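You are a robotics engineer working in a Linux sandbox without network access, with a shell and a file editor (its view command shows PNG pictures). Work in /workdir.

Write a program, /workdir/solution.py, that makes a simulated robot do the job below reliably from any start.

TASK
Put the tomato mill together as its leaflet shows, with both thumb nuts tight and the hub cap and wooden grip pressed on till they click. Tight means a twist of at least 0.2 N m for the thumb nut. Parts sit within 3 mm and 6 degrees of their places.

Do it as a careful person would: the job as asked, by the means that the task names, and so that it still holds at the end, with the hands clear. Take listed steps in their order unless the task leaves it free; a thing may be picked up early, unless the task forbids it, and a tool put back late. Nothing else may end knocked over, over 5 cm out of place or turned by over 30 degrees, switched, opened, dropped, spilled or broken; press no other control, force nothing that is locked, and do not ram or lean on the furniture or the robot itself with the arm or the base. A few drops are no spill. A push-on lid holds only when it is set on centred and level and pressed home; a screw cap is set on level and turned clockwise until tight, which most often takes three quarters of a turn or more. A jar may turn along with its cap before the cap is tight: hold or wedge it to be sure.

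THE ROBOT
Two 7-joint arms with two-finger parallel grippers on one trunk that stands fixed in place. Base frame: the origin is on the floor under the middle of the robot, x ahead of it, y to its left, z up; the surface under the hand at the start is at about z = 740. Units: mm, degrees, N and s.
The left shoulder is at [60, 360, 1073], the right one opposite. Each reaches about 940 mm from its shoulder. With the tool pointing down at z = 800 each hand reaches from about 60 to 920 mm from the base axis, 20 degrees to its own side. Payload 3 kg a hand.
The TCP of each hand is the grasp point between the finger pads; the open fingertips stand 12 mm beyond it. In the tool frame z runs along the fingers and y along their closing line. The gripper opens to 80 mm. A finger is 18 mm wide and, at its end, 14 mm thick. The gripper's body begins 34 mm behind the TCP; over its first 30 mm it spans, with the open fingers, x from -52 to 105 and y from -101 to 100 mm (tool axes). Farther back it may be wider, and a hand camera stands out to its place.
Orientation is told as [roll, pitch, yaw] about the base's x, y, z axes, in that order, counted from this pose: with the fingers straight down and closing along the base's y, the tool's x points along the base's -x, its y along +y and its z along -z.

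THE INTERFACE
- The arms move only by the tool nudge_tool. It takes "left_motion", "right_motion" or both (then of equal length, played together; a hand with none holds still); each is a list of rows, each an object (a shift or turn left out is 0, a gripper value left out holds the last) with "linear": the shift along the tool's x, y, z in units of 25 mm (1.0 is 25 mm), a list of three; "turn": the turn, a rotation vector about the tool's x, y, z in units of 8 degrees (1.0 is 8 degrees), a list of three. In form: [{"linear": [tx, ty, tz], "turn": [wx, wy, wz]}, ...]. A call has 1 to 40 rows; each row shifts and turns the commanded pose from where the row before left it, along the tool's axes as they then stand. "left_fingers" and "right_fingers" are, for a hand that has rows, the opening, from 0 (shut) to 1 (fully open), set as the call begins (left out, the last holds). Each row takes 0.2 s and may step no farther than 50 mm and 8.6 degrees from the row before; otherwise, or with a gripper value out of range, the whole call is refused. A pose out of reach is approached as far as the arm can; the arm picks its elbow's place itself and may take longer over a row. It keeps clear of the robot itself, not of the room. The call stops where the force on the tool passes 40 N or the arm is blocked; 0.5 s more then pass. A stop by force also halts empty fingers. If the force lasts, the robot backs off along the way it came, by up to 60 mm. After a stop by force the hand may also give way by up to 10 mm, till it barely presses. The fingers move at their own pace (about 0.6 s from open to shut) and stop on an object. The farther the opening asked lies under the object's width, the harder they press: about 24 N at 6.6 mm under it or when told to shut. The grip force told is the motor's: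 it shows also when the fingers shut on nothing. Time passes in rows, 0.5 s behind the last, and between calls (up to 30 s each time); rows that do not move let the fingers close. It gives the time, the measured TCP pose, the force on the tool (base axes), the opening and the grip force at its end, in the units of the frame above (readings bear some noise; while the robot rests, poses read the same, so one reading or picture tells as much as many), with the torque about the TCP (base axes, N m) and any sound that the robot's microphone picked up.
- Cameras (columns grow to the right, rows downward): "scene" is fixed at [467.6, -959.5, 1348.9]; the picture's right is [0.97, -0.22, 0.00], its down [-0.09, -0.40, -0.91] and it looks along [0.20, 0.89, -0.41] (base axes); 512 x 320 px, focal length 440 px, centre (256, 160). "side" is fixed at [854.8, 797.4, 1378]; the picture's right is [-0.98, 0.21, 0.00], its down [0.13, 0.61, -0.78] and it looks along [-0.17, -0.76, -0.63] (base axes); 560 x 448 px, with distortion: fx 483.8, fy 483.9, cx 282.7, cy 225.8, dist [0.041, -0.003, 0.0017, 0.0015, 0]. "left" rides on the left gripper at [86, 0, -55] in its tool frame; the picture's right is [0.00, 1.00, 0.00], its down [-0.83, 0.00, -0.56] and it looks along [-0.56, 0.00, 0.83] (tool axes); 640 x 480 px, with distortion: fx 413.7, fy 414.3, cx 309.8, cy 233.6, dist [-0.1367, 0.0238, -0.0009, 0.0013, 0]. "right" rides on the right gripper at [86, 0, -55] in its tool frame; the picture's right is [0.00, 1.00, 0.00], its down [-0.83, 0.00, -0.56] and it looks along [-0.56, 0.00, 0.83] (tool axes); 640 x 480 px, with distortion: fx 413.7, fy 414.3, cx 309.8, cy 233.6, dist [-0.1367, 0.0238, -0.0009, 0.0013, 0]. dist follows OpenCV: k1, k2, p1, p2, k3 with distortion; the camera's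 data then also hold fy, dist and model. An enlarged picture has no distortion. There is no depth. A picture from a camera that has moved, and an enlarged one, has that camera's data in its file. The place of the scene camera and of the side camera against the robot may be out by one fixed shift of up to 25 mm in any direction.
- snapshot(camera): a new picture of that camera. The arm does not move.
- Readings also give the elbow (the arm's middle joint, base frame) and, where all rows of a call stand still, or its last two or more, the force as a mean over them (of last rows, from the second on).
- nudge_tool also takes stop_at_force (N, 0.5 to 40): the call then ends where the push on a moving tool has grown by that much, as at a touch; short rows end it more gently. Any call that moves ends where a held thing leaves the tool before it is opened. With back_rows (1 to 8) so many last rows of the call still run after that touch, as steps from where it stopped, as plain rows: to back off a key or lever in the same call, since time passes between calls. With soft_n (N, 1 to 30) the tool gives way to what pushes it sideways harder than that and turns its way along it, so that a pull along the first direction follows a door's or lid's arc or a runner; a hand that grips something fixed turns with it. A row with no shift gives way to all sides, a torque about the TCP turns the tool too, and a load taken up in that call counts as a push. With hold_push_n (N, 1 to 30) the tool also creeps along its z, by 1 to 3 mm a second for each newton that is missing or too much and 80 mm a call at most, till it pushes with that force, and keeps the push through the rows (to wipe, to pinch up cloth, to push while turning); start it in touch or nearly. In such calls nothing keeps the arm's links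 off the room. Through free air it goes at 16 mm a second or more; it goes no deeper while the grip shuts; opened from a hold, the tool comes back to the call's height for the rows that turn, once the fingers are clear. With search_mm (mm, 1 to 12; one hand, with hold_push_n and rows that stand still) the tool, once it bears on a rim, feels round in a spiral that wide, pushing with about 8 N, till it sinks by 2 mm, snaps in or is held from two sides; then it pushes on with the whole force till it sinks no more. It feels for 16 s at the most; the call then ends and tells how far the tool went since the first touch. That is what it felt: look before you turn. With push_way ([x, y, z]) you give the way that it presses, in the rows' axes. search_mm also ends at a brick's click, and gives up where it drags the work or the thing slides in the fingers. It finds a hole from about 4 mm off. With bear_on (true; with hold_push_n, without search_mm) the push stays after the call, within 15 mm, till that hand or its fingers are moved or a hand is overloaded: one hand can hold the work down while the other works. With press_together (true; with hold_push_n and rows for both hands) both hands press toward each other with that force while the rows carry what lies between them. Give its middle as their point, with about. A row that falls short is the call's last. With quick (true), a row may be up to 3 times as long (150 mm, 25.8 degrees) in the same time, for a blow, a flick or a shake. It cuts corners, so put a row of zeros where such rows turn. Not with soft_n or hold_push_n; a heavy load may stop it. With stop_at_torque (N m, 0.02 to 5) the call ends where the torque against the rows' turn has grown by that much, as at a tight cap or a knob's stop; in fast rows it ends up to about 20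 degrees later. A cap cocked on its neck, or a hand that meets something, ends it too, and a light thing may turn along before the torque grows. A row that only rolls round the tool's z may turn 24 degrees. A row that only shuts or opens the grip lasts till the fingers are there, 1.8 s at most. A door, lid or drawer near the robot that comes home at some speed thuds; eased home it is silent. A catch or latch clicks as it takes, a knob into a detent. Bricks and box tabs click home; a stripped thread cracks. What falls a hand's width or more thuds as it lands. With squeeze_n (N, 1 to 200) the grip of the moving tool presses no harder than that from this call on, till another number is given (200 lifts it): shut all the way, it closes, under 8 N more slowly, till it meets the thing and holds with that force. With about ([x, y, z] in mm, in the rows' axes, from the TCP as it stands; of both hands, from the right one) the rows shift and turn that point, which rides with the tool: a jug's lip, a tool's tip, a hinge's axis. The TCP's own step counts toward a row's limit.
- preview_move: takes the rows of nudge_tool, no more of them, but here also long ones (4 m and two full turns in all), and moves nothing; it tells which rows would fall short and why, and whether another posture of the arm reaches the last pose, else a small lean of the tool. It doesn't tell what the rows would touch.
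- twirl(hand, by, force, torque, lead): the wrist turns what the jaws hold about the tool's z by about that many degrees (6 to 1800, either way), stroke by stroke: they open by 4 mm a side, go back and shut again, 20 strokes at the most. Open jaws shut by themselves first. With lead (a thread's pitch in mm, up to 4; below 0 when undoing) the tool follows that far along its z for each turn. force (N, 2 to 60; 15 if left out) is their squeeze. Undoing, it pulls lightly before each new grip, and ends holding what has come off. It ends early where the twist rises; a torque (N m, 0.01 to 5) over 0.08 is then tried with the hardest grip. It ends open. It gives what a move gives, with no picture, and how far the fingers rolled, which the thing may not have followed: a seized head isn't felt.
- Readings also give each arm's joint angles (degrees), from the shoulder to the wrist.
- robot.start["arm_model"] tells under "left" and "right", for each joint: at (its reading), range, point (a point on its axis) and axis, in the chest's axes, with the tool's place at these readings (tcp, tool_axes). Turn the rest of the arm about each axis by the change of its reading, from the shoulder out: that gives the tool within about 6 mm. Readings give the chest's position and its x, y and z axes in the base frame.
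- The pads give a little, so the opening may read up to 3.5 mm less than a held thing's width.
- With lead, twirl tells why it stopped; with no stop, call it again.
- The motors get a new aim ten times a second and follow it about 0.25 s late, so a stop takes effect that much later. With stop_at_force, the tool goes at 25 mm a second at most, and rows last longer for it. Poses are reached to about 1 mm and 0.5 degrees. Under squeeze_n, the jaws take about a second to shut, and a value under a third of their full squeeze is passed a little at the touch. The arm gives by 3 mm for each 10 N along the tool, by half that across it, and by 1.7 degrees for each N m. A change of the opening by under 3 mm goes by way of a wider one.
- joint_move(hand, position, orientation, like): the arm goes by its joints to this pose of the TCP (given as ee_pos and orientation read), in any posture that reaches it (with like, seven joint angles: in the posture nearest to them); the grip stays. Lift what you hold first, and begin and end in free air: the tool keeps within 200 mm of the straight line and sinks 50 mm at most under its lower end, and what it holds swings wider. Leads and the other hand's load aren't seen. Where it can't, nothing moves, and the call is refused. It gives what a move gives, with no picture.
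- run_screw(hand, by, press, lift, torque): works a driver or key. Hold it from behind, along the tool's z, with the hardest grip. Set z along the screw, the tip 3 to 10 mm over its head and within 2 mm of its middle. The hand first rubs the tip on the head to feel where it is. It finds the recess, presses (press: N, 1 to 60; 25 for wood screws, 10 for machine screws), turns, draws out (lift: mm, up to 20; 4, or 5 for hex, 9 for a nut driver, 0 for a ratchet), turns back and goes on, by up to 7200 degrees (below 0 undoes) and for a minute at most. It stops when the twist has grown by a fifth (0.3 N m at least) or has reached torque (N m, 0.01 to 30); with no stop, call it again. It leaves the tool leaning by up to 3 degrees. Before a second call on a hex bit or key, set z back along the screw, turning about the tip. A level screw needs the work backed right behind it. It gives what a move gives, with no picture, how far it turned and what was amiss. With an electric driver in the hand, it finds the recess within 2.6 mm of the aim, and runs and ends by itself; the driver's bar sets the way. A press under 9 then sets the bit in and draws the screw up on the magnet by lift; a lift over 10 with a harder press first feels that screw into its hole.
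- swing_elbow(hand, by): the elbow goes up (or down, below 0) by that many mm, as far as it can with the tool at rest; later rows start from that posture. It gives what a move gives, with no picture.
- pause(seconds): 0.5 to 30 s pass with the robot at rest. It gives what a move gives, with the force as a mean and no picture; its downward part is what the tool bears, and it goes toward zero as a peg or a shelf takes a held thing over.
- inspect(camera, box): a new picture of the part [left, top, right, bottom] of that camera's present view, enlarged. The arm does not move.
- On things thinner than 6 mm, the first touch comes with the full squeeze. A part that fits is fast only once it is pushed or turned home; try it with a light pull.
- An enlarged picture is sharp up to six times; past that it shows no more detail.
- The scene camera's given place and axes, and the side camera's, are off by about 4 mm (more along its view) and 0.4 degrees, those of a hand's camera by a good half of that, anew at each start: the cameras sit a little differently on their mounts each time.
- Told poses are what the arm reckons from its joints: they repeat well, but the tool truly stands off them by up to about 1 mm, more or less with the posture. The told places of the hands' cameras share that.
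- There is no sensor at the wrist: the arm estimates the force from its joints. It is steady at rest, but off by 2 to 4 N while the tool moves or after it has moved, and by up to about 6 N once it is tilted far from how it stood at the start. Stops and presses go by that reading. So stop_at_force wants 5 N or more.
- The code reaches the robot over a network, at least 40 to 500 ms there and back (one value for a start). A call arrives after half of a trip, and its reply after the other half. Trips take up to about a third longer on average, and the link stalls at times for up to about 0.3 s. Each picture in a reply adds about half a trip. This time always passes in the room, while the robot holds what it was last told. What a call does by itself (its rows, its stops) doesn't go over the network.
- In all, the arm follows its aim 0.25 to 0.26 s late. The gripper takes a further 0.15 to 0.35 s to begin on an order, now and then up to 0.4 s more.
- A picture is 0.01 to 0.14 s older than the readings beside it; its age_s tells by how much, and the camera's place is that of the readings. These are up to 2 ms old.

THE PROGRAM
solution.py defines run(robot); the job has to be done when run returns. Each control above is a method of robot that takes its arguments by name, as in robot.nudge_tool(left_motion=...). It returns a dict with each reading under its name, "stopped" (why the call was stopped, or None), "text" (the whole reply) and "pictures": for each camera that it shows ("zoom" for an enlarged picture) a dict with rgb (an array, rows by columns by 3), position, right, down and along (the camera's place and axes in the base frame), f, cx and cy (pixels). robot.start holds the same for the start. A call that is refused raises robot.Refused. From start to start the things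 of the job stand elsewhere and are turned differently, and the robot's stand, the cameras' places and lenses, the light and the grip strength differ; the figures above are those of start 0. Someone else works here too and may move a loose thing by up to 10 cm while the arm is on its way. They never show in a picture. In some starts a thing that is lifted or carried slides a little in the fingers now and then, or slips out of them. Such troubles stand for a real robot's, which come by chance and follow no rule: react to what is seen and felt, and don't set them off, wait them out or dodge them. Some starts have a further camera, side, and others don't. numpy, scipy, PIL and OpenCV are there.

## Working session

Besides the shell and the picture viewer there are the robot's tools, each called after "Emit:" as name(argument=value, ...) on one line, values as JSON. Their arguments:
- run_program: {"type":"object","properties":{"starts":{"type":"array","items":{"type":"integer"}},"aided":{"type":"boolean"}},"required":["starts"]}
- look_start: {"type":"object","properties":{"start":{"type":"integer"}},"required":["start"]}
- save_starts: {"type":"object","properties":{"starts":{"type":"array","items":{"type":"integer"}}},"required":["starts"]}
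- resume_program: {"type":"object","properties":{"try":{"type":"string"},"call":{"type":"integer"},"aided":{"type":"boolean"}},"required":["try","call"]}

Start 0 reads:
time_s: 0.0
left_ee_pos: [571.4, 194.7, 1048.3]
left_orientation: [0.0, 0.0, 0.0]
left_force: [0.0, 0.0, 0.0]
left_torque: [0.0, 0.0, 0.0]
left_width: 79.9
left_gripper_force: 0.1
left_joint angles: [12.7, -0.4, 5.2, 122.5, 0.1, 57.9, 17.9]
left_elbow: [137.0, 335.1, 1390.1]
right_ee_pos: [555.7, -183.2, 1034.3]
right_orientation: [0.0, 0.0, 0.0]
right_force: [0.0, 0.0, 0.0]
right_torque: [0.0, 0.0, 0.0]
right_width: 79.9
right_gripper_force: 0.1
right_joint angles: [13.7, -1.3, 5.9, 125.8, 0.2, 55.5, 19.5]
right_elbow: [130.9, -334.0, 1391.1]
chest position: [-0.0, -0.1, 1073.1]
chest axes: [[1.0, 0.0, 0.0], [0.0, 1.0, 0.0], [0.0, 0.0, 1.0]]
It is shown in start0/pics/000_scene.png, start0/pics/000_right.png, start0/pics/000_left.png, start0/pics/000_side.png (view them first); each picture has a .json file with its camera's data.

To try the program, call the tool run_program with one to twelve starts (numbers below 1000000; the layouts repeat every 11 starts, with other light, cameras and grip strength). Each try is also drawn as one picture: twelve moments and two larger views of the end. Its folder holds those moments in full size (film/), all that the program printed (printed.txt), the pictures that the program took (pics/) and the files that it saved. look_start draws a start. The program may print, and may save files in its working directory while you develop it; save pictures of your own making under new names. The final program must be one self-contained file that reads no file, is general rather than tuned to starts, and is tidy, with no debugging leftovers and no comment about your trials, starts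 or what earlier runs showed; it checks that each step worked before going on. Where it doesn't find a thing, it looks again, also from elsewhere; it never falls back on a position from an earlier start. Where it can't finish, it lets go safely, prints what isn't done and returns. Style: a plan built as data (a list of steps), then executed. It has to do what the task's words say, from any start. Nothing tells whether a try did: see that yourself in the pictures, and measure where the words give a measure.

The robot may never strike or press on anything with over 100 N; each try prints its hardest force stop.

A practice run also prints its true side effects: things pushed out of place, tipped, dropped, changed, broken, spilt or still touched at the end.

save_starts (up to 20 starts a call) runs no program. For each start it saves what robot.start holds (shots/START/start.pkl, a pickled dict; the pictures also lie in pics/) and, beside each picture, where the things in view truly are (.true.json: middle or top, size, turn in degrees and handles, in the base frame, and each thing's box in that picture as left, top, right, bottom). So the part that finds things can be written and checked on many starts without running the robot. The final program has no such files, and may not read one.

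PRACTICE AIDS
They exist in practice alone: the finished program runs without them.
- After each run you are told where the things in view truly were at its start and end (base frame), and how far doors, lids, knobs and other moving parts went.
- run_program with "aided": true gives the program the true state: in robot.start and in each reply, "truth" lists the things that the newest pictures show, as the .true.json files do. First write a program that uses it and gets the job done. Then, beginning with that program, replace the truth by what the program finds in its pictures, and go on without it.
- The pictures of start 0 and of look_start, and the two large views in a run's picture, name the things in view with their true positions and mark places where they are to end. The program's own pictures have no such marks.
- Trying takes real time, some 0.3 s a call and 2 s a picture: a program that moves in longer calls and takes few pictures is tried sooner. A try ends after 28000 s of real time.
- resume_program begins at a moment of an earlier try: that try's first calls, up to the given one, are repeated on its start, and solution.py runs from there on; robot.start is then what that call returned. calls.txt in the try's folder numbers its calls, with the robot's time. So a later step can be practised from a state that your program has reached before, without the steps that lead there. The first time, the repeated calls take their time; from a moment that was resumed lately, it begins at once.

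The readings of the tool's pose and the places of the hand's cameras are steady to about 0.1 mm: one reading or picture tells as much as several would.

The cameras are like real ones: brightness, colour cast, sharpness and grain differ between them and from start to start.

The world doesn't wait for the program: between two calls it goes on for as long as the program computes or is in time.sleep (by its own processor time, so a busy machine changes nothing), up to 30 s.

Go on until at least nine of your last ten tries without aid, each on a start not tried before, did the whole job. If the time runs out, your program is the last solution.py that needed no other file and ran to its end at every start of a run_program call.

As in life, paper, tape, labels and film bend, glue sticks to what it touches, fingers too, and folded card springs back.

```bash
cd /workdir && ls -laR . | head -50 && cat start0/pics/*.json
```

```text
.:
total 16
drwxr-xr-x  4 agent agent 4096 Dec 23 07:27 .
drwxr-xr-x 22 root  root  4096 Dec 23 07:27 ..
drwxr-xr-x  2 agent agent 4096 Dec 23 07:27 pics
drwxr-xr-x  3 agent agent 4096 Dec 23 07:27 start0

./pics:
total 8
drwxr-xr-x 2 agent agent 4096 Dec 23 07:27 .
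drwxr-xr-x 4 agent agent 4096 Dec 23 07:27 ..

./start0:
total 12
drwxr-xr-x 3 agent agent 4096 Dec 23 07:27 .
drwxr-xr-x 4 agent agent 4096 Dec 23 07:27 ..
drwxr-xr-x 2 agent agent 4096 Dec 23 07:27 pics

./start0/pics:
total 1448
drwxr-xr-x 2 agent agent   4096 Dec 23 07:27 .
drwxr-xr-x 3 agent agent   4096 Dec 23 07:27 ..
-rw-r--r-- 1 agent agent    271 Jan  1  1970 000_left.json
-rw-r--r-- 1 agent agent 394593 Jan  1  1970 000_left.png
-rw-r--r-- 1 agent agent    272 Jan  1  1970 000_right.json
-rw-r--r-- 1 agent agent 384195 Jan  1  1970 000_right.png
-rw-r--r-- 1 agent agent    197 Jan  1  1970 000_scene.json
-rw-r--r-- 1 agent agent 275343 Jan  1  1970 000_scene.png
-rw-r--r-- 1 agent agent    272 Jan  1  1970 000_side.json
-rw-r--r-- 1 agent agent 394483 Jan  1  1970 000_side.png
{"position": [485.9, 195.4, 1102.6], "right": [-0.0013, 1.0, 0.0003], "down": [0.8269, 0.0009, 0.5624], "along": [0.5624, 0.001, -0.8269], "f": 413.7, "cx": 309.8, "cy": 233.6, "fy": 414.3, "dist": [-0.1367, 0.0238, -0.0009, 0.0013, 0], "model": "radial", "age_s": 0.019}{"position": [470.2, -182.8, 1087.4], "right": [-0.001, 1.0, 0.0002], "down": [0.8265, 0.0007, 0.5629], "along": [0.5629, 0.0007, -0.8265], "f": 413.7, "cx": 309.8, "cy": 233.6, "fy": 414.3, "dist": [-0.1367, 0.0238, -0.0009, 0.0013, 0], "model": "radial", "age_s": 0.046}{"position": [467.6, -959.5, 1348.9], "right": [0.9747, -0.2235, 0.0], "down": [-0.0911, -0.3972, -0.9132], "along": [0.2041, 0.8901, -0.4075], "f": 439.6, "cx": 256.0, "cy": 160.0, "age_s": 0.071}{"position": [854.8, 797.4, 1378.0], "right": [-0.9768, 0.2143, 0.0], "down": [0.1342, 0.6116, -0.7797], "along": [-0.1671, -0.7616, -0.6262], "f": 483.8, "cx": 282.7, "cy": 225.8, "fy": 483.9, "dist": [0.041, -0.003, 0.0017, 0.0015, 0], "model": "radial", "age_s":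 0.107}
```

View /workdir/start0/pics/000_scene.png

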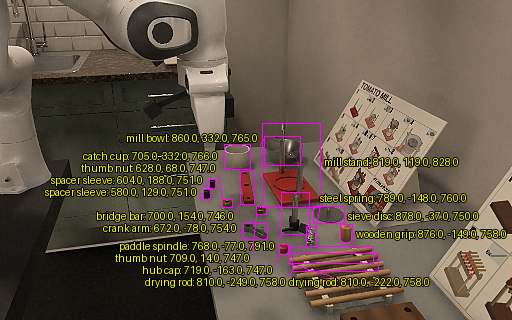

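View /workdir/start0/pics/000_right.png

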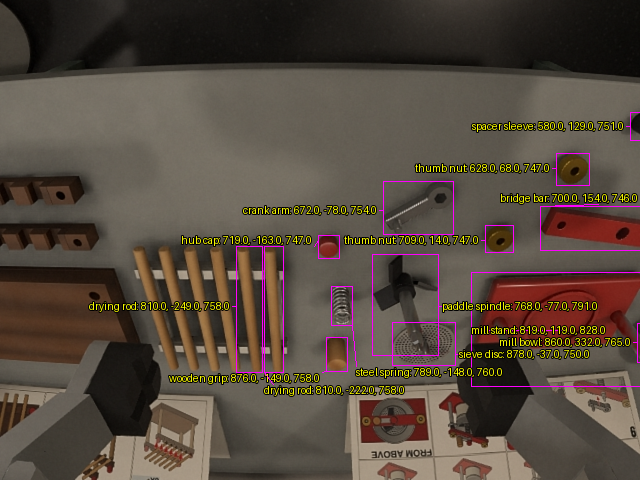

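View /workdir/start0/pics/000_left.png

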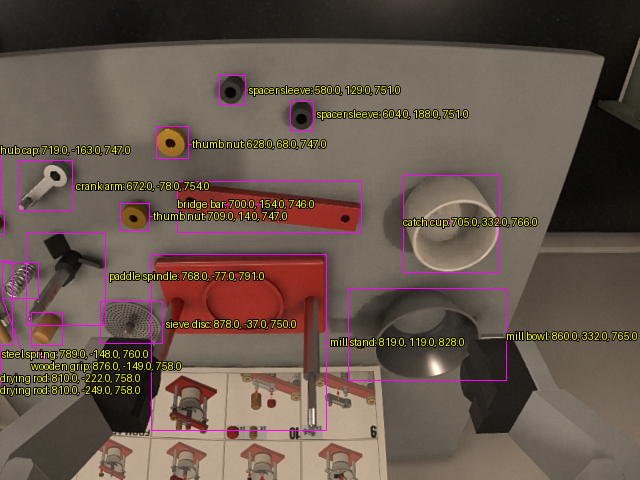

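View /workdir/start0/pics/000_side.png

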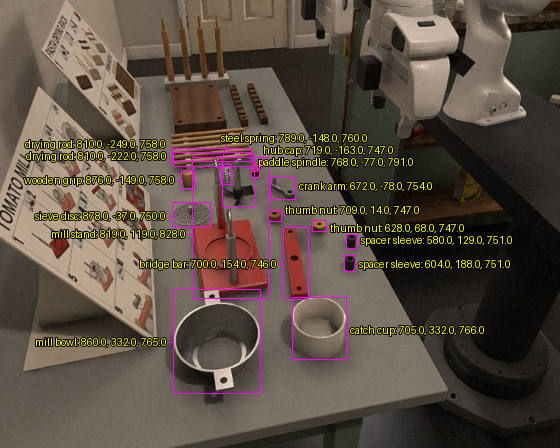

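Emit:
save_starts(starts=[0,1,2,3,4,5,6,7,8,9,10,11,12,13,14,15,16,17,18,19])

```text
shots/0: start.pkl, pics/000_scene.true.json, pics/000_right.true.json, pics/000_left.true.json, pics/000_side.true.json
shots/1: start.pkl, pics/000_scene.true.json, pics/000_right.true.json, pics/000_left.true.json, pics/000_side.true.json
shots/2: start.pkl, pics/000_scene.true.json, pics/000_right.true.json, pics/000_left.true.json, pics/000_side.true.json
shots/3: start.pkl, pics/000_scene.true.json, pics/000_right.true.json, pics/000_left.true.json, pics/000_side.true.json
shots/4: start.pkl, pics/000_scene.true.json, pics/000_right.true.json, pics/000_left.true.json, pics/000_side.true.json
shots/5: start.pkl, pics/000_scene.true.json, pics/000_right.true.json, pics/000_left.true.json, pics/000_side.true.json
shots/6: start.pkl, pics/000_scene.true.json, pics/000_right.true.json, pics/000_left.true.json, pics/000_side.true.json
shots/7: start.pkl, pics/000_scene.true.json, pics/000_right.true.json, pics/000_left.true.json, pics/000_side.true.json
shots/8: start.pkl, pics/000_scene.true.json, pics/000_right.true.json, pics/000_left.true.json, pics/000_side.true.json
shots/9: start.pkl, pics/000_scene.true.json, pics/000_right.true.json, pics/000_left.true.json, pics/000_side.true.json
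shots/10: start.pkl, pics/000_scene.true.json, pics/000_right.true.json, pics/000_left.true.json, pics/000_side.true.json
shots/11: start.pkl, pics/000_scene.true.json, pics/000_right.true.json, pics/000_left.true.json, pics/000_side.true.json
shots/12: start.pkl, pics/000_scene.true.json, pics/000_right.true.json, pics/000_left.true.json, pics/000_side.true.json
shots/13: start.pkl, pics/000_scene.true.json, pics/000_right.true.json, pics/000_left.true.json, pics/000_side.true.json
shots/14: start.pkl, pics/000_scene.true.json, pics/000_right.true.json, pics/000_left.true.json, pics/000_side.true.json
shots/15: start.pkl, pics/000_scene.true.json, pics/000_right.true.json, pics/000_left.true.json, pics/000_side.true.json
shots/16: start.pkl, pics/000_scene.true.json, pics/000_right.true.json, pics/000_left.true.json, pics/000_side.true.json
shots/17: start.pkl, pics/000_scene.true.json, pics/000_right.true.json, pics/000_left.true.json, pics/000_side.true.json
shots/18: start.pkl, pics/000_scene.true.json, pics/000_right.true.json, pics/000_left.true.json, pics/000_side.true.json
shots/19: start.pkl, pics/000_scene.true.json, pics/000_right.true.json, pics/000_left.true.json, pics/000_side.true.json
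```

```bash
cd /workdir && ls shots shots/0 shots/0/pics; cat shots/0/pics/*side.true.json; nproc; free -g; python3 -V; pip list 2>/dev/null
```

```text
shots:
0
1
10
11
12
13
14
15
16
17
18
19
2
3
4
5
6
7
8
9

shots/0:
pics
start.pkl

shots/0/pics:
000_left.json
000_left.png
000_left.true.json
000_right.json
000_right.png
000_right.true.json
000_scene.json
000_scene.png
000_scene.true.json
000_side.json
000_side.png
000_side.true.json
{"time_s": 0.0, "things": [{"name": "mill stand", "centre": [819.0, 119.0, 828.0], "size": [190.0, 115.0, 176.0], "yaw": -89.0, "tilt": 0, "foot_top_z": [740.0, 916.0], "box": [192, 157, 268, 298]}, {"name": "catch cup", "centre": [705.0, 332.0, 766.0], "size": [82.0, 82.0, 52.0], "yaw": -82.0, "tilt": 0, "foot_top_z": [740.0, 792.0], "box": [292, 297, 346, 359]}, {"name": "mill bowl", "centre": [860.0, 332.0, 765.0], "size": [182.0, 126.0, 50.0], "yaw": -90.0, "tilt": 0, "foot_top_z": [740.0, 790.0], "box": [173, 289, 260, 393]}, {"name": "sieve disc", "centre": [878.0, -37.0, 750.0], "size": [80.0, 80.0, 21.0], "yaw": -85.0, "tilt": 0, "foot_top_z": [740.0, 761.0], "box": [172, 202, 210, 226]}, {"name": "paddle spindle", "centre": [768.0, -77.0, 791.0], "size": [71.0, 68.0, 102.0], "yaw": -83.0, "tilt": 0, "foot_top_z": [740.0, 842.0], "box": [222, 157, 254, 206]}, {"name": "steel spring", "centre": [789.0, -148.0, 760.0], "size": [21.0, 21.0, 41.0], "yaw": -71.0, "tilt": 0, "foot_top_z": [740.0, 781.0], "box": [221, 164, 231, 184]}, {"name": "bridge bar", "centre": [700.0, 154.0, 746.0], "size": [182.0, 28.0, 12.0], "yaw": -98.0, "tilt": 0, "foot_top_z": [740.0, 752.0], "box": [283, 227, 308, 299]}, {"name": "spacer sleeve", "centre": [580.0, 129.0, 751.0], "size": [19.0, 19.0, 22.0], "yaw": -86.0, "tilt": 0, "foot_top_z": [740.0, 762.0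], "box": [346, 234, 357, 248]}, {"name": "spacer sleeve", "centre": [604.0, 188.0, 751.0], "size": [19.0, 19.0, 22.0], "yaw": -55.0, "tilt": 0, "foot_top_z": [740.0, 762.0], "box": [344, 255, 355, 271]}, {"name": "crank arm", "centre": [672.0, -78.0, 754.0], "size": [68.0, 25.0, 28.0], "yaw": -56.0, "tilt": 0, "foot_top_z": [740.0, 768.0], "box": [270, 177, 295, 199]}, {"name": "thumb nut", "centre": [628.0, 68.0, 747.0], "size": [27.0, 27.0, 14.0], "yaw": -33.0, "tilt": 0, "foot_top_z": [740.0, 754.0], "box": [312, 220, 326, 231]}, {"name": "thumb nut", "centre": [709.0, 14.0, 747.0], "size": [27.0, 27.0, 14.0], "yaw": -19.0, "tilt": 0, "foot_top_z": [740.0, 754.0], "box": [268, 210, 281, 221]}, {"name": "hub cap", "centre": [719.0, -163.0, 747.0], "size": [21.0, 21.0, 14.0], "yaw": -124.0, "tilt": 0, "foot_top_z": [740.0, 754.0], "box": [251, 168, 259, 177]}, {"name": "wooden grip", "centre": [876.0, -149.0, 758.0], "size": [25.0, 25.0, 36.0], "yaw": -91.0, "tilt": 0, "foot_top_z": [740.0, 776.0], "box": [181, 170, 194, 188]}, {"name": "drying rod", "centre": [810.0, -222.0, 758.0], "size": [12.0, 190.0, 12.0], "yaw": -90.0, "tilt": 0, "foot_top_z": [752.0, 764.0], "box": [173, 152, 253, 166]}, {"name": "drying rod", "centre": [810.0, -249.0, 758.0], "size": [12.0, 190.0, 12.0], "yaw": -90.0, "tilt": 0, "foot_top_z": [752.0, 764.0], "box": [172, 148, 251, 161]}]}2
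               total        used        free      shared  buff/cache   available
Mem:               3           0           3           0           0           3
Swap:              0           0           0
Python 3.13.15
```

```bash
cd /workdir && python3 - <<'E'
import pickle,json,glob
import numpy as np, cv2, scipy
print(np.__version__, cv2.__version__, scipy.__version__)
s=pickle.load(open('shots/0/start.pkl','rb'))
for k,v in s.items():
    if k=='pictures':
        for c,p in v.items(): print(c,{a:(b if a!='rgb' else b.shape) for a,b in p.items()})
    else: print(k,repr(v)[:3000])
for i in range(20):
    s=pickle.load(open(f'shots/{i}/start.pkl','rb'))
    print(i,list(s['pictures']),s['left_ee_pos'],s['right_ee_pos'],s['chest position'])
E
```

```text
2.3.5 4.12.0 1.16.1
stopped None
text 'time_s: 0.0\nleft_ee_pos: [571.4, 194.7, 1048.3]\nleft_orientation: [0.0, 0.0, 0.0]\nleft_force: [0.0, 0.0, 0.0]\nleft_torque: [0.0, 0.0, 0.0]\nleft_width: 79.9\nleft_gripper_force: 0.1\nleft_joint angles: [12.7, -0.4, 5.2, 122.5, 0.1, 57.9, 17.9]\nleft_elbow: [137.0, 335.1, 1390.1]\nright_ee_pos: [555.7, -183.2, 1034.3]\nright_orientation: [0.0, 0.0, 0.0]\nright_force: [0.0, 0.0, 0.0]\nright_torque: [0.0, 0.0, 0.0]\nright_width: 79.9\nright_gripper_force: 0.1\nright_joint angles: [13.7, -1.3, 5.9, 125.8, 0.2, 55.5, 19.5]\nright_elbow: [130.9, -334.0, 1391.1]\nchest position: [-0.0, -0.1, 1073.1]\nchest axes: [[1.0, 0.0, 0.0], [0.0, 1.0, 0.0], [0.0, 0.0, 1.0]]'
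time_s 0.0
left_ee_pos [571.4, 194.7, 1048.3]
left_orientation [0.0, 0.0, 0.0]
left_force [0.0, 0.0, 0.0]
left_torque [0.0, 0.0, 0.0]
left_width 79.9
left_gripper_force 0.1
left_joint angles [12.7, -0.4, 5.2, 122.5, 0.1, 57.9, 17.9]
left_elbow [137.0, 335.1, 1390.1]
right_ee_pos [555.7, -183.2, 1034.3]
right_orientation [0.0, 0.0, 0.0]
right_force [0.0, 0.0, 0.0]
right_torque [0.0, 0.0, 0.0]
right_width 79.9
right_gripper_force 0.1
right_joint angles [13.7, -1.3, 5.9, 125.8, 0.2, 55.5, 19.5]
right_elbow [130.9, -334.0, 1391.1]
chest position [-0.0, -0.1, 1073.1]
chest axes [[1.0, 0.0, 0.0], [0.0, 1.0, 0.0], [0.0, 0.0, 1.0]]
scene {'position': array([ 467.6, -959.5, 1348.9]), 'right': array([ 0.9747, -0.2235,  0.    ]), 'down': array([-0.0911, -0.3972, -0.9132]), 'along': array([ 0.2041,  0.8901, -0.4075]), 'f': 439.6, 'cx': 256.0, 'cy': 160.0, 'age_s': 0.071, 'rgb': (320, 512, 3)}
right {'position': array([ 470.2, -182.8, 1087.4]), 'right': array([-1.e-03,  1.e+00,  2.e-04]), 'down': array([8.265e-01, 7.000e-04, 5.629e-01]), 'along': array([ 5.629e-01,  7.000e-04, -8.265e-01]), 'f': 413.7, 'cx': 309.8, 'cy': 233.6, 'fy': 414.3, 'dist': array([-0.1367,  0.0238, -0.0009,  0.0013,  0.    ]), 'model': 'radial', 'age_s': 0.046, 'rgb': (480, 640, 3)}
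left {'position': array([ 485.9,  195.4, 1102.6]), 'right': array([-1.3e-03,  1.0e+00,  3.0e-04]), 'down': array([0.8269, 0.0009, 0.5624]), 'along': array([ 0.5624,  0.001 , -0.8269]), 'f': 413.7, 'cx': 309.8, 'cy': 233.6, 'fy': 414.3, 'dist': array([-0.1367,  0.0238, -0.0009,  0.0013,  0.    ]), 'model': 'radial', 'age_s': 0.019, 'rgb': (480, 640, 3)}
side {'position': array([ 854.8,  797.4, 1378. ]), 'right': array([-0.9768,  0.2143,  0.    ]), 'down': array([ 0.1342,  0.6116, -0.7797]), 'along': array([-0.1671, -0.7616, -0.6262]), 'f': 483.8, 'cx': 282.7, 'cy': 225.8, 'fy': 483.9, 'dist': array([ 0.041 , -0.003 ,  0.0017,  0.0015,  0.    ]), 'model': 'radial', 'age_s': 0.107, 'rgb': (448, 560, 3)}
arm_model {'left': {'at': [12.74, -0.36, 5.17, 122.46, 0.06, 57.93, 17.9], 'range': [[-164.0, 164.0], [-99.0, 99.0], [-164.0, 164.0], [6.0, 174.0], [-164.0, 164.0], [-33.0, 179.0], [-209.0, 119.0]], 'point': [[60.0, 360.0, 0.0], [60.0, 360.0, 0.0], [58.1, 360.4, 316.0], [136.6, 335.1, 316.5], [487.8, 221.6, 182.3], [487.8, 221.6, 182.3], [571.5, 194.6, 75.3]], 'axis': [[0.0, 0.0, -1.0], [0.2206, 0.9754, 0.0], [0.0062, -0.0014, -1.0], [0.3075, 0.9515, 0.0006], [-0.8062, 0.2602, 0.5314], [0.307, 0.9517, -0.0003], [0.0006, 0.0001, 1.0]], 'slides': [False, False, False, False, False, False, False], 'tcp': [571.4, 194.6, -24.7], 'tool_axes': [[-1.0, -0.0004, 0.0006], [-0.0004, 1.0, -0.0001], [-0.0006, -0.0001, -1.0]]}, 'right': {'at': [13.7, -1.33, 5.9, 125.83, 0.16, 55.51, 19.53], 'range': [[-164.0, 164.0], [-99.0, 99.0], [-164.0, 164.0], [6.0, 174.0], [-164.0, 164.0], [-33.0, 179.0], [-209.0, 119.0]], 'point': [[60.0, -360.0, 0.0], [60.0, -360.0, 0.0], [52.9, -361.7, 315.9], [130.6, -334.1, 317.8], [472.8, -212.6, 168.3], [472.8, -212.6, 168.3], [555.8, -183.2, 61.3]], 'axis':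 [[0.0, 0.0, 1.0], [-0.2368, 0.9716, 0.0], [-0.0225, -0.0055, 0.9997], [-0.3354, 0.9421, -0.0024], [0.7768, 0.2751, -0.5664], [-0.3339, 0.9426, 0.0], [-0.0002, -0.0001, -1.0]], 'slides': [False, False, False, False, False, False, False], 'tcp': [555.8, -183.2, -38.7], 'tool_axes': [[-1.0, 0.0004, 0.0002], [0.0004, 1.0, -0.0001], [-0.0002, -0.0001, -1.0]]}}
0 ['scene', 'right', 'left', 'side'] [571.4, 194.7, 1048.3] [555.7, -183.2, 1034.3] [-0.0, -0.1, 1073.1]
1 ['scene', 'right', 'left', 'side'] [503.6, 225.0, 1000.7] [638.9, -227.3, 1011.4] [0.1, 0.1, 1072.9]
2 ['scene', 'right', 'left', 'side'] [532.9, 297.4, 1021.5] [515.5, -242.8, 1054.7] [-0.0, 0.2, 1073.0]
3 ['scene', 'right', 'left', 'side'] [653.3, 249.8, 1090.7] [551.8, -295.4, 1017.9] [-0.0, 0.1, 1072.8]
4 ['scene', 'right', 'left', 'side'] [647.4, 210.6, 1007.4] [656.9, -229.1, 1071.1] [0.0, 0.0, 1073.0]
5 ['scene', 'right', 'left', 'side'] [593.3, 309.2, 1073.2] [560.6, -236.8, 1093.1] [0.0, -0.2, 1072.9]
6 ['scene', 'right', 'left', 'side'] [636.6, 237.5, 1088.5] [508.3, -160.2, 1062.6] [0.0, 0.1, 1073.1]
7 ['scene', 'right', 'left', 'side'] [564.8, 229.2, 1019.5] [613.3, -309.2, 1028.7] [0.0, -0.1, 1073.0]
8 ['scene', 'right', 'left', 'side'] [553.8, 312.0, 1029.3] [517.4, -261.9, 1072.7] [0.2, 0.1, 1072.7]
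9 ['scene', 'right', 'left', 'side'] [465.1, 227.9, 991.1] [542.5, -187.5, 1041.3] [0.0, 0.0, 1073.0]
10 ['scene', 'right', 'left', 'side'] [632.4, 215.4, 1064.3] [554.5, -245.0, 1050.5] [0.1, 0.1, 1072.9]
11 ['scene', 'right', 'left', 'side'] [563.3, 242.8, 1087.9] [503.1, -157.3, 1079.8] [-0.1, 0.1, 1072.9]
12 ['scene', 'right', 'left', 'side'] [606.5, 292.1, 1031.3] [617.2, -235.9, 1083.1] [-0.1, 0.1, 1072.9]
13 ['scene', 'right', 'left', 'side'] [518.0, 187.7, 1050.1] [588.8, -280.3, 1037.9] [-0.2, 0.2, 1072.9]
14 ['scene', 'right', 'left', 'side'] [510.0, 261.7, 994.7] [525.5, -194.8, 999.6] [0.2, 0.0, 1073.0]
15 ['scene', 'right', 'left', 'side'] [469.7, 206.7, 1074.0] [657.2, -221.5, 993.7] [0.0, 0.0, 1072.9]
16 ['scene', 'right', 'left', 'side'] [527.5, 264.0, 994.8] [593.3, -250.0, 1083.0] [-0.1, 0.1, 1073.0]
17 ['scene', 'right', 'left', 'side'] [591.5, 282.1, 993.9] [584.7, -287.2, 1042.2] [-0.2, -0.2, 1073.0]
18 ['scene', 'right', 'left', 'side'] [572.9, 255.2, 1042.5] [638.0, -231.5, 1078.4] [0.0, 0.0, 1073.0]
19 ['scene', 'right', 'left', 'side'] [612.4, 218.7, 1011.2] [497.7, -168.7, 1080.4] [-0.0, -0.1, 1073.0]
```

```bash
cd /workdir && python3 - <<'E'
import json,glob
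for i in range(20):
    d={}
    for f in glob.glob(f'shots/{i}/pics/*.true.json'):
        for t in json.load(open(f))['things']:
            d[(t['name'],tuple(t['centre']))]=t
    print('---',i)
    print('; '.join(f"{k[0]} {[int(x) for x in k[1]]} y{int(t['yaw'])}"+(f" {t['size']}" if i in(1,2) else '') for k,t in sorted(d.items())))
E
```

```text
--- 0
bridge bar [700, 154, 746] y-98; catch cup [705, 332, 766] y-82; crank arm [672, -78, 754] y-56; drying rod [810, -249, 758] y-90; drying rod [810, -222, 758] y-90; hub cap [719, -163, 747] y-124; mill bowl [860, 332, 765] y-90; mill stand [819, 119, 828] y-89; paddle spindle [768, -77, 791] y-83; sieve disc [878, -37, 750] y-85; spacer sleeve [580, 129, 751] y-86; spacer sleeve [604, 188, 751] y-55; steel spring [789, -148, 760] y-71; thumb nut [628, 68, 747] y-33; thumb nut [709, 14, 747] y-19; wooden grip [876, -149, 758] y-91
--- 1
bridge bar [709, 152, 746] y-89 [182.0, 28.0, 12.0]; catch cup [683, 332, 766] y-67 [82.0, 82.0, 52.0]; crank arm [674, -63, 754] y-121 [68.0, 25.0, 28.0]; drying rod [810, -249, 758] y-90 [12.0, 190.0, 12.0]; drying rod [810, -222, 758] y-90 [12.0, 190.0, 12.0]; hub cap [600, -73, 747] y-52 [21.0, 21.0, 14.0]; mill bowl [839, 340, 765] y-89 [182.0, 126.0, 50.0]; mill stand [819, 120, 828] y-83 [190.0, 115.0, 176.0]; paddle spindle [764, -62, 791] y-78 [71.0, 68.0, 102.0]; sieve disc [891, -71, 750] y-90 [80.0, 80.0, 21.0]; spacer sleeve [656, 250, 751] y-107 [19.0, 19.0, 22.0]; spacer sleeve [666, 122, 751] y-105 [19.0, 19.0, 22.0]; steel spring [795, -175, 760] y-118 [21.0, 21.0, 41.0]; thumb nut [637, 75, 747] y-11 [27.0, 27.0, 14.0]; thumb nut [693, 15, 747] y-19 [27.0, 27.0, 14.0]; wooden grip [881, -151, 758] y-123 [25.0, 25.0, 36.0]
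--- 2
bridge bar [684, 114, 746] y-90 [182.0, 28.0, 12.0]; catch cup [707, 293, 766] y-86 [82.0, 82.0, 52.0]; crank arm [695, -45, 754] y-109 [68.0, 25.0, 28.0]; drying rod [810, -249, 758] y-90 [12.0, 190.0, 12.0]; drying rod [810, -222, 758] y-90 [12.0, 190.0, 12.0]; hub cap [686, -118, 747] y-97 [21.0, 21.0, 14.0]; mill bowl [848, 329, 765] y-82 [182.0, 126.0, 50.0]; mill stand [812, 108, 828] y-92 [190.0, 115.0, 176.0]; paddle spindle [778, -58, 791] y-77 [71.0, 68.0, 102.0]; sieve disc [890, -61, 750] y-65 [80.0, 80.0, 21.0]; spacer sleeve [582, 158, 751] y-112 [19.0, 19.0, 22.0]; spacer sleeve [638, 131, 751] y-107 [19.0, 19.0, 22.0]; steel spring [813, -141, 760] y-94 [21.0, 21.0, 41.0]; thumb nut [599, 16, 747] y-23 [27.0, 27.0, 14.0]; thumb nut [627, 81, 747] y-5 [27.0, 27.0, 14.0]; wooden grip [872, -173, 758] y-89 [25.0, 25.0, 36.0]
--- 3
bridge bar [704, 102, 746] y-91; catch cup [660, 292, 766] y-74; crank arm [652, -83, 754] y-86; drying rod [810, -303, 758] y-90; drying rod [810, -276, 758] y-90; hub cap [740, -164, 747] y-63; mill bowl [885, 350, 765] y-92; mill stand [802, 122, 828] y-88; paddle spindle [763, -89, 791] y-90; sieve disc [876, -67, 750] y-79; spacer sleeve [662, 179, 751] y-93; spacer sleeve [760, 253, 751] y-70; steel spring [744, -20, 760] y-65; thumb nut [648, 94, 747] y-14; thumb nut [653, 33, 747] y5; wooden grip [894, -177, 758] y-66
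--- 4
bridge bar [694, 91, 746] y-94; catch cup [671, 270, 766] y-94; crank arm [662, -79, 754] y-88; drying rod [810, -249, 758] y-90; drying rod [810, -222, 758] y-90; hub cap [657, -160, 747] y-59; mill bowl [871, 346, 765] y-85; mill stand [814, 118, 828] y-99; paddle spindle [763, -85, 791] y-97; sieve disc [867, -64, 750] y-86; spacer sleeve [571, 131, 751] y-90; spacer sleeve [629, 166, 751] y-69; steel spring [811, -169, 760] y-75; thumb nut [606, 67, 747] y23; thumb nut [632, -13, 747] y-6; wooden grip [880, -153, 758] y-72
--- 5
bridge bar [698, 87, 746] y-87; catch cup [693, 340, 766] y-108; crank arm [597, -31, 754] y-94; drying rod [810, -249, 758] y-90; drying rod [810, -222, 758] y-90; hub cap [608, -132, 747] y-90; mill bowl [877, 344, 765] y-95; mill stand [801, 99, 828] y-93; paddle spindle [776, -67, 791] y-90; sieve disc [893, -89, 750] y-79; spacer sleeve [625, 214, 751] y-114; spacer sleeve [686, 207, 751] y-97; steel spring [689, -164, 760] y-99; thumb nut [593, 132, 747] y-34; thumb nut [628, 71, 747] y-8; wooden grip [786, -136, 758] y-117
--- 6
bridge bar [701, 97, 746] y-88; catch cup [668, 322, 766] y-65; crank arm [658, -82, 754] y-75; drying rod [810, -249, 758] y-90; drying rod [810, -222, 758] y-90; hub cap [707, -181, 747] y-100; mill bowl [843, 345, 765] y-86; mill stand [824, 111, 828] y-100; paddle spindle [767, -56, 791] y-79; sieve disc [872, -63, 750] y-96; spacer sleeve [619, 172, 751] y-74; spacer sleeve [631, 227, 751] y-74; steel spring [801, -148, 760] y-88; thumb nut [595, 99, 747] y5; thumb nut [603, 26, 747] y7; wooden grip [869, -162, 758] y-107
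--- 7
bridge bar [693, 101, 746] y-84; catch cup [662, 305, 766] y-108; crank arm [685, -42, 754] y-95; drying rod [810, -330, 758] y-90; drying rod [810, -303, 758] y-90; hub cap [634, -83, 747] y-55; mill bowl [846, 342, 765] y-97; mill stand [826, 114, 828] y-84; paddle spindle [764, -82, 791] y-106; sieve disc [884, -65, 750] y-84; spacer sleeve [617, 140, 751] y-59; spacer sleeve [621, 206, 751] y-126; steel spring [783, -172, 760] y-76; thumb nut [616, 7, 747] y-4; thumb nut [622, 63, 747] y7; wooden grip [851, -160, 758] y-73
--- 8
bridge bar [694, 130, 746] y-93; catch cup [710, 285, 766] y-96; crank arm [616, -50, 754] y-106; drying rod [810, -276, 758] y-90; drying rod [810, -249, 758] y-90; hub cap [753, -171, 747] y-68; mill bowl [847, 330, 765] y-97; mill stand [820, 111, 828] y-96; paddle spindle [785, -74, 791] y-96; sieve disc [886, -63, 750] y-89; spacer sleeve [621, 212, 751] y-98; spacer sleeve [627, 251, 751] y-65; steel spring [690, -152, 760] y-124; thumb nut [600, 77, 747] y14; thumb nut [677, -33, 747] y29; wooden grip [859, -165, 758] y-66
--- 9
bridge bar [696, 86, 746] y-83; catch cup [726, 316, 766] y-100; crank arm [665, -84, 754] y-97; drying rod [810, -249, 758] y-90; drying rod [810, -222, 758] y-90; hub cap [718, -175, 747] y-99; mill bowl [887, 345, 765] y-90; mill stand [805, 110, 828] y-95; paddle spindle [755, -62, 791] y-85; sieve disc [877, -62, 750] y-88; spacer sleeve [603, 178, 751] y-104; spacer sleeve [661, 218, 751] y-80; steel spring [790, -170, 760] y-78; thumb nut [583, 64, 747] y-9; thumb nut [637, 71, 747] y-8; wooden grip [884, -166, 758] y-118
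--- 10
bridge bar [717, 94, 746] y-90; catch cup [682, 345, 766] y-72; crank arm [661, -100, 754] y-57; drying rod [810, -249, 758] y-90; drying rod [810, -222, 758] y-90; hub cap [617, -33, 747] y-109; mill bowl [854, 343, 765] y-98; mill stand [819, 110, 828] y-83; paddle spindle [771, -82, 791] y-81; sieve disc [875, -70, 750] y-98; spacer sleeve [641, 94, 751] y-122; spacer sleeve [704, 224, 751] y-114; steel spring [901, -179, 760] y-82; thumb nut [591, 104, 747] y-3; thumb nut [600, 40, 747] y-12; wooden grip [821, -158, 758] y-91
--- 11
bridge bar [700, 154, 746] y-98; catch cup [705, 332, 766] y-82; crank arm [672, -78, 754] y-56; drying rod [810, -222, 758] y-90; hub cap [719, -163, 747] y-124; mill bowl [860, 332, 765] y-90; mill stand [819, 119, 828] y-89; paddle spindle [768, -77, 791] y-83; sieve disc [878, -37, 750] y-85; spacer sleeve [580, 129, 751] y-86; spacer sleeve [604, 188, 751] y-55; steel spring [789, -148, 760] y-71; thumb nut [628, 68, 747] y-33; thumb nut [709, 14, 747] y-19; wooden grip [876, -149, 758] y-91
--- 12
bridge bar [709, 152, 746] y-89; catch cup [683, 332, 766] y-67; crank arm [674, -63, 754] y-121; drying rod [810, -249, 758] y-90; drying rod [810, -222, 758] y-90; hub cap [600, -73, 747] y-52; mill bowl [839, 340, 765] y-89; mill stand [819, 120, 828] y-83; paddle spindle [764, -62, 791] y-78; sieve disc [891, -71, 750] y-90; spacer sleeve [656, 250, 751] y-107; spacer sleeve [666, 122, 751] y-105; steel spring [795, -175, 760] y-118; thumb nut [637, 75, 747] y-11; thumb nut [693, 15, 747] y-19; wooden grip [881, -151, 758] y-123
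--- 13
bridge bar [684, 114, 746] y-90; catch cup [707, 293, 766] y-86; crank arm [695, -45, 754] y-109; drying rod [810, -303, 758] y-90; drying rod [810, -276, 758] y-90; hub cap [686, -118, 747] y-97; mill bowl [848, 329, 765] y-82; mill stand [812, 108, 828] y-92; paddle spindle [778, -58, 791] y-77; sieve disc [890, -61, 750] y-65; spacer sleeve [582, 158, 751] y-112; spacer sleeve [638, 131, 751] y-107; steel spring [813, -141, 760] y-94; thumb nut [599, 16, 747] y-23; thumb nut [627, 81, 747] y-5; wooden grip [872, -173, 758] y-89
--- 14
bridge bar [704, 102, 746] y-91; catch cup [660, 292, 766] y-74; crank arm [652, -83, 754] y-86; drying rod [810, -249, 758] y-90; drying rod [810, -222, 758] y-90; hub cap [740, -164, 747] y-63; mill bowl [885, 350, 765] y-92; mill stand [802, 122, 828] y-88; paddle spindle [763, -89, 791] y-90; sieve disc [876, -67, 750] y-79; spacer sleeve [662, 179, 751] y-93; spacer sleeve [760, 253, 751] y-70; steel spring [744, -20, 760] y-65; thumb nut [648, 94, 747] y-14; thumb nut [653, 33, 747] y5; wooden grip [894, -177, 758] y-66
--- 15
bridge bar [694, 91, 746] y-94; catch cup [671, 270, 766] y-94; crank arm [662, -79, 754] y-88; drying rod [810, -249, 758] y-90; drying rod [810, -222, 758] y-90; hub cap [657, -160, 747] y-59; mill bowl [871, 346, 765] y-85; mill stand [814, 118, 828] y-99; paddle spindle [763, -85, 791] y-97; sieve disc [867, -64, 750] y-86; spacer sleeve [571, 131, 751] y-90; spacer sleeve [629, 166, 751] y-69; steel spring [811, -169, 760] y-75; thumb nut [606, 67, 747] y23; thumb nut [632, -13, 747] y-6; wooden grip [880, -153, 758] y-72
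--- 16
bridge bar [698, 87, 746] y-87; catch cup [693, 340, 766] y-108; crank arm [597, -31, 754] y-94; drying rod [810, -276, 758] y-90; drying rod [810, -249, 758] y-90; hub cap [608, -132, 747] y-90; mill bowl [877, 344, 765] y-95; mill stand [801, 99, 828] y-93; paddle spindle [776, -67, 791] y-90; sieve disc [893, -89, 750] y-79; spacer sleeve [625, 214, 751] y-114; spacer sleeve [686, 207, 751] y-97; steel spring [689, -164, 760] y-99; thumb nut [593, 132, 747] y-34; thumb nut [628, 71, 747] y-8; wooden grip [786, -136, 758] y-117
--- 17
bridge bar [701, 97, 746] y-88; catch cup [668, 322, 766] y-65; crank arm [658, -82, 754] y-75; drying rod [810, -303, 758] y-90; drying rod [810, -276, 758] y-90; hub cap [707, -181, 747] y-100; mill bowl [843, 345, 765] y-86; mill stand [824, 111, 828] y-100; paddle spindle [767, -56, 791] y-79; sieve disc [872, -63, 750] y-96; spacer sleeve [619, 172, 751] y-74; spacer sleeve [631, 227, 751] y-74; steel spring [801, -148, 760] y-88; thumb nut [595, 99, 747] y5; thumb nut [603, 26, 747] y7; wooden grip [869, -162, 758] y-107
--- 18
bridge bar [693, 101, 746] y-84; catch cup [662, 305, 766] y-108; crank arm [685, -42, 754] y-95; drying rod [810, -249, 758] y-90; drying rod [810, -222, 758] y-90; hub cap [634, -83, 747] y-55; mill bowl [846, 342, 765] y-97; mill stand [826, 114, 828] y-84; paddle spindle [764, -82, 791] y-106; sieve disc [884, -65, 750] y-84; spacer sleeve [617, 140, 751] y-59; spacer sleeve [621, 206, 751] y-126; steel spring [783, -172, 760] y-76; thumb nut [616, 7, 747] y-4; thumb nut [622, 63, 747] y7; wooden grip [851, -160, 758] y-73
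--- 19
bridge bar [694, 130, 746] y-93; catch cup [710, 285, 766] y-96; crank arm [616, -50, 754] y-106; hub cap [753, -171, 747] y-68; mill bowl [847, 330, 765] y-97; mill stand [820, 111, 828] y-96; paddle spindle [785, -74, 791] y-96; sieve disc [886, -63, 750] y-89; spacer sleeve [621, 212, 751] y-98; spacer sleeve [627, 251, 751] y-65; steel spring [690, -152, 760] y-124; thumb nut [600, 77, 747] y14; thumb nut [677, -33, 747] y29; wooden grip [859, -165, 758] y-66
```

```bash
mkdir -p /workdir/dev && cd /workdir && cat > dev/base0.py <<'E'
import numpy as np, cv2, pickle
from scipy.spatial.transform import Rotation as Rot
R0=np.diag([-1.,1.,-1.])
def rot(rpy): return Rot.from_euler('xyz',rpy,degrees=True).as_matrix()@R0
class Arm:
    def __init__(s,robot):
        s.r=robot; s.last=robot.start
    def pose(s,h): return np.array(s.last[h+'_ee_pos'],float), rot(s.last[h+'_orientation'])
    def rows(s,h,p1,R1,step=45,astep=8):
        p,R=s.pose(h); p1=np.array(p1,float)
        w=Rot.from_matrix(R.T@R1).as_rotvec()
        n=int(max(1,np.ceil(np.linalg.norm(p1-p)/step),np.ceil(np.degrees(np.linalg.norm(w))/astep)))
        out=[]
        for i in range(n):
            Ri=R@Rot.from_rotvec(w*i/n).as_matrix()
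            out.append({'linear':(Ri.T@(p1-p)/n/25).tolist(),'turn':(np.degrees(w)/n/8).tolist()})
        return out
    def go(s,h,p1,rpy,fingers=None,step=45,**k):
        R1=rot(rpy) if np.shape(rpy)==(3,) else rpy
        rows=s.rows(h,p1,R1,step)
        for i in range(0,len(rows),40):
            a={h+'_motion':rows[i:i+40]}
            if fingers is not None: a[h+'_fingers']=fingers
            s.last=s.r.nudge_tool(**a,**k)
        print(h,'->',np.round(p1,1),np.round(rpy,1).tolist(),'| at',s.last[h+'_ee_pos'],s.last[h+'_orientation'],s.last['stopped'],'F',s.last[h+'_force'],'w',s.last[h+'_width'],'t',s.last['time_s'],list(s.last.get('pictures',{})))
        return s.last
E
cat dev/base0.py > solution.py; cat >> solution.py <<'E'
def run(robot):
    a=Arm(robot)
    r=robot.inspect(camera='scene',box=[310,70,450,200]); print(r['text'], r.keys())
    r=a.go('left',[720,60,1080],[0,-25,0]); print(r['text'])
    r=robot.snapshot(camera='left'); print(r['text'], r.keys())
    for box in ([120,120,320,270],[320,120,520,270],[120,240,320,390],[320,240,520,390]):
        r=robot.inspect(camera='left',box=box)
        print({k:(v if k!='rgb' else v.shape) for k,v in r['pictures']['zoom'].items()})
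E
```

```text
(no output)
```

Emit:
run_program(starts=[0], aided=true)

```text
start 0: the program ran to its end; ended at 3 s after 7 calls; force stops 0; side effects: none; picture: runs/002_start0/film.png
truly, at the start (base frame, mm): mill stand middle [819.0, 119.0, 828.0], turned -89.0 degrees; catch cup middle [705.0, 332.0, 766.0], turned -82.0 degrees; mill bowl middle [860.0, 332.0, 765.0], turned -90.0 degrees; sieve disc middle [878.0, -37.0, 750.0], turned -85.0 degrees; paddle spindle middle [768.0, -77.0, 791.0], turned -83.0 degrees; steel spring middle [789.0, -148.0, 760.0], turned -71.0 degrees; bridge bar middle [700.0, 154.0, 746.0], turned -98.0 degrees; spacer sleeve middle [580.0, 129.0, 751.0], turned -86.0 degrees; spacer sleeve middle [604.0, 188.0, 751.0], turned -55.0 degrees; crank arm middle [672.0, -78.0, 754.0], turned -56.0 degrees; thumb nut middle [628.0, 68.0, 747.0], turned -33.0 degrees; thumb nut middle [709.0, 14.0, 747.0], turned -19.0 degrees; hub cap middle [719.0, -163.0, 747.0], turned -124.0 degrees; wooden grip middle [876.0, -149.0, 758.0], turned -91.0 degrees; drying rod middle [810.0, -222.0, 758.0], turned -90.0 degrees; drying rod middle [810.0, -249.0, 758.0], turned -90.0 degrees
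truly, at the end (base frame, mm): mill stand middle [819.0, 119.0, 828.0], turned -89.0 degrees; catch cup middle [705.0, 332.0, 766.0], turned -82.0 degrees; mill bowl middle [860.0, 332.0, 765.0], turned -90.0 degrees; sieve disc middle [878.0, -37.0, 750.0], turned -85.0 degrees; paddle spindle middle [768.0, -77.0, 791.0], turned -83.0 degrees; steel spring middle [789.0, -148.0, 760.0], turned -71.0 degrees; bridge bar middle [700.0, 154.0, 746.0], turned -98.0 degrees; spacer sleeve middle [580.0, 129.0, 751.0], turned -86.0 degrees; spacer sleeve middle [604.0, 188.0, 751.0], turned -55.0 degrees; crank arm middle [672.0, -78.0, 754.0], turned -56.0 degrees; thumb nut middle [628.0, 68.0, 747.0], turned -33.0 degrees; thumb nut middle [709.0, 14.0, 747.0], turned -19.0 degrees; hub cap middle [719.0, -163.0, 747.0], turned -124.0 degrees; wooden grip middle [876.0, -149.0, 758.0], turned -91.0 degrees; drying rod middle [810.0, -222.0, 758.0], turned -90.0 degrees; drying rod middle [810.0, -249.0, 758.0], turned -90.0 degrees
2.46 times; it has an f, cx and cy of its own dict_keys(['stopped', 'text', '2.46 times; it has an f, cx and cy of its own', 'truth', 'pictures'])
left -> [ 720   60 1080] [0, -25, 0] | at [719.8, 60.5, 1080.1] [0.3, -24.8, 0.1] None F [-2.5, -0.3, 1.0] w 79.9 t 1.8 []
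time_s: 1.8
left_ee_pos: [719.8, 60.5, 1080.1]
left_orientation: [0.3, -24.8, 0.1]
left_force: [-2.5, -0.3, 1.0]
left_torque: [0.06, -0.36, 0.02]
left_width: 79.9
left_gripper_force: 0.0
left_joint angles: [21.1, 20.4, 5.6, 96.7, -19.4, 42.2, 38.2]
left_elbow: [231.9, 284.8, 1340.0]
right_ee_pos: [555.5, -183.0, 1034.4]
right_orientation: [0.0, 0.0, 0.0]
right_force: [-0.1, -0.6, -2.4]
right_torque: [0.03, -0.04, 0.08]
right_width: 79.9
right_gripper_force: 0.1
right_joint angles: [13.7, -1.3, 5.9, 125.8, 0.2, 55.5, 19.5]
right_elbow: [130.9, -334.0, 1391.1]
left joints allow a turn about the tool's z of: [260.0, -90.0]
chest position: [-0.2, 0.1, 1073.1]
chest axes: [[1.0, 0.0, 0.0002], [0.0, 1.0, -0.0002], [-0.0002, 0.0002, 1.0]]
taken dict_keys(['stopped', 'text', 'taken', 'truth', 'pictures'])
{'position': array([ 618.8,   60.6, 1092.8]), 'right': array([-0.0035,  1.    ,  0.0042]), 'down': array([ 0.513 , -0.0019,  0.8585]), 'along': array([ 0.8585,  0.0053, -0.5129]), 'f': 1270.7, 'cx': 608.4, 'cy': 363.6, 'age_s': 0.02, 'rgb': (480, 640, 3)}
{'position': array([ 618.8,   60.5, 1092.7]), 'right': array([-0.0035,  1.    ,  0.0039]), 'down': array([ 0.5125, -0.0016,  0.8587]), 'along': array([ 0.8587,  0.0051, -0.5125]), 'f': 1262.6, 'cx': -31.1, 'cy': 363.2, 'age_s': 0.047, 'rgb': (480, 640, 3)}
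{'position': array([ 618.9,   60.6, 1092.7]), 'right': array([-0.0036,  1.    ,  0.0037]), 'down': array([ 0.5122, -0.0013,  0.8589]), 'along': array([ 0.8589,  0.005 , -0.5122]), 'f': 1252.7, 'cx': 607.8, 'cy': -19.5, 'age_s': 0.04, 'rgb': (480, 640, 3)}
{'position': array([ 618.9,   60.6, 1092.7]), 'right': array([-0.0035,  1.    ,  0.0037]), 'down': array([ 0.5122, -0.0014,  0.8589]), 'along': array([ 0.8589,  0.0049, -0.5122]), 'f': 1247.2, 'cx': -30.7, 'cy': -19.5, 'age_s': 0.049, 'rgb': (480, 640, 3)}
```

```bash
cd /workdir && ls -R runs/002_start0 | head -60; cat runs/002_start0/calls.txt; cat runs/002_start0/printed.txt | head -20
```

```text
runs/002_start0:
calls.txt
film
film.png
pics
printed.txt
solution.py

runs/002_start0/film:
00_0s.png
01_0s.png
02_0s.png
03_0s.png
04_0s.png
05_0s.png
06_3s.png
07_3s.png
08_3s.png
09_3s.png
10_3s.png
11_3s.png

runs/002_start0/pics:
000_left.json
000_left.png
000_right.json
000_right.png
000_scene.json
000_scene.png
000_side.json
000_side.png
001_zoom.json
001_zoom.png
003_left.json
003_left.png
004_zoom.json
004_zoom.png
005_zoom.json
005_zoom.png
006_zoom.json
006_zoom.png
007_zoom.json
007_zoom.png
1 0.1 s inspect
2 1.8 s nudge_tool
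3 1.9 s snapshot
4 2.0 s inspect
5 2.2 s inspect
6 2.4 s inspect
7 2.6 s inspect
2.46 times; it has an f, cx and cy of its own dict_keys(['stopped', 'text', '2.46 times; it has an f, cx and cy of its own', 'truth', 'pictures'])
left -> [ 720   60 1080] [0, -25, 0] | at [719.8, 60.5, 1080.1] [0.3, -24.8, 0.1] None F [-2.5, -0.3, 1.0] w 79.9 t 1.8 []
time_s: 1.8
left_ee_pos: [719.8, 60.5, 1080.1]
left_orientation: [0.3, -24.8, 0.1]
left_force: [-2.5, -0.3, 1.0]
left_torque: [0.06, -0.36, 0.02]
left_width: 79.9
left_gripper_force: 0.0
left_joint angles: [21.1, 20.4, 5.6, 96.7, -19.4, 42.2, 38.2]
left_elbow: [231.9, 284.8, 1340.0]
right_ee_pos: [555.5, -183.0, 1034.4]
right_orientation: [0.0, 0.0, 0.0]
right_force: [-0.1, -0.6, -2.4]
right_torque: [0.03, -0.04, 0.08]
right_width: 79.9
right_gripper_force: 0.1
right_joint angles: [13.7, -1.3, 5.9, 125.8, 0.2, 55.5, 19.5]
right_elbow: [130.9, -334.0, 1391.1]
left joints allow a turn about the tool's z of: [260.0, -90.0]
```

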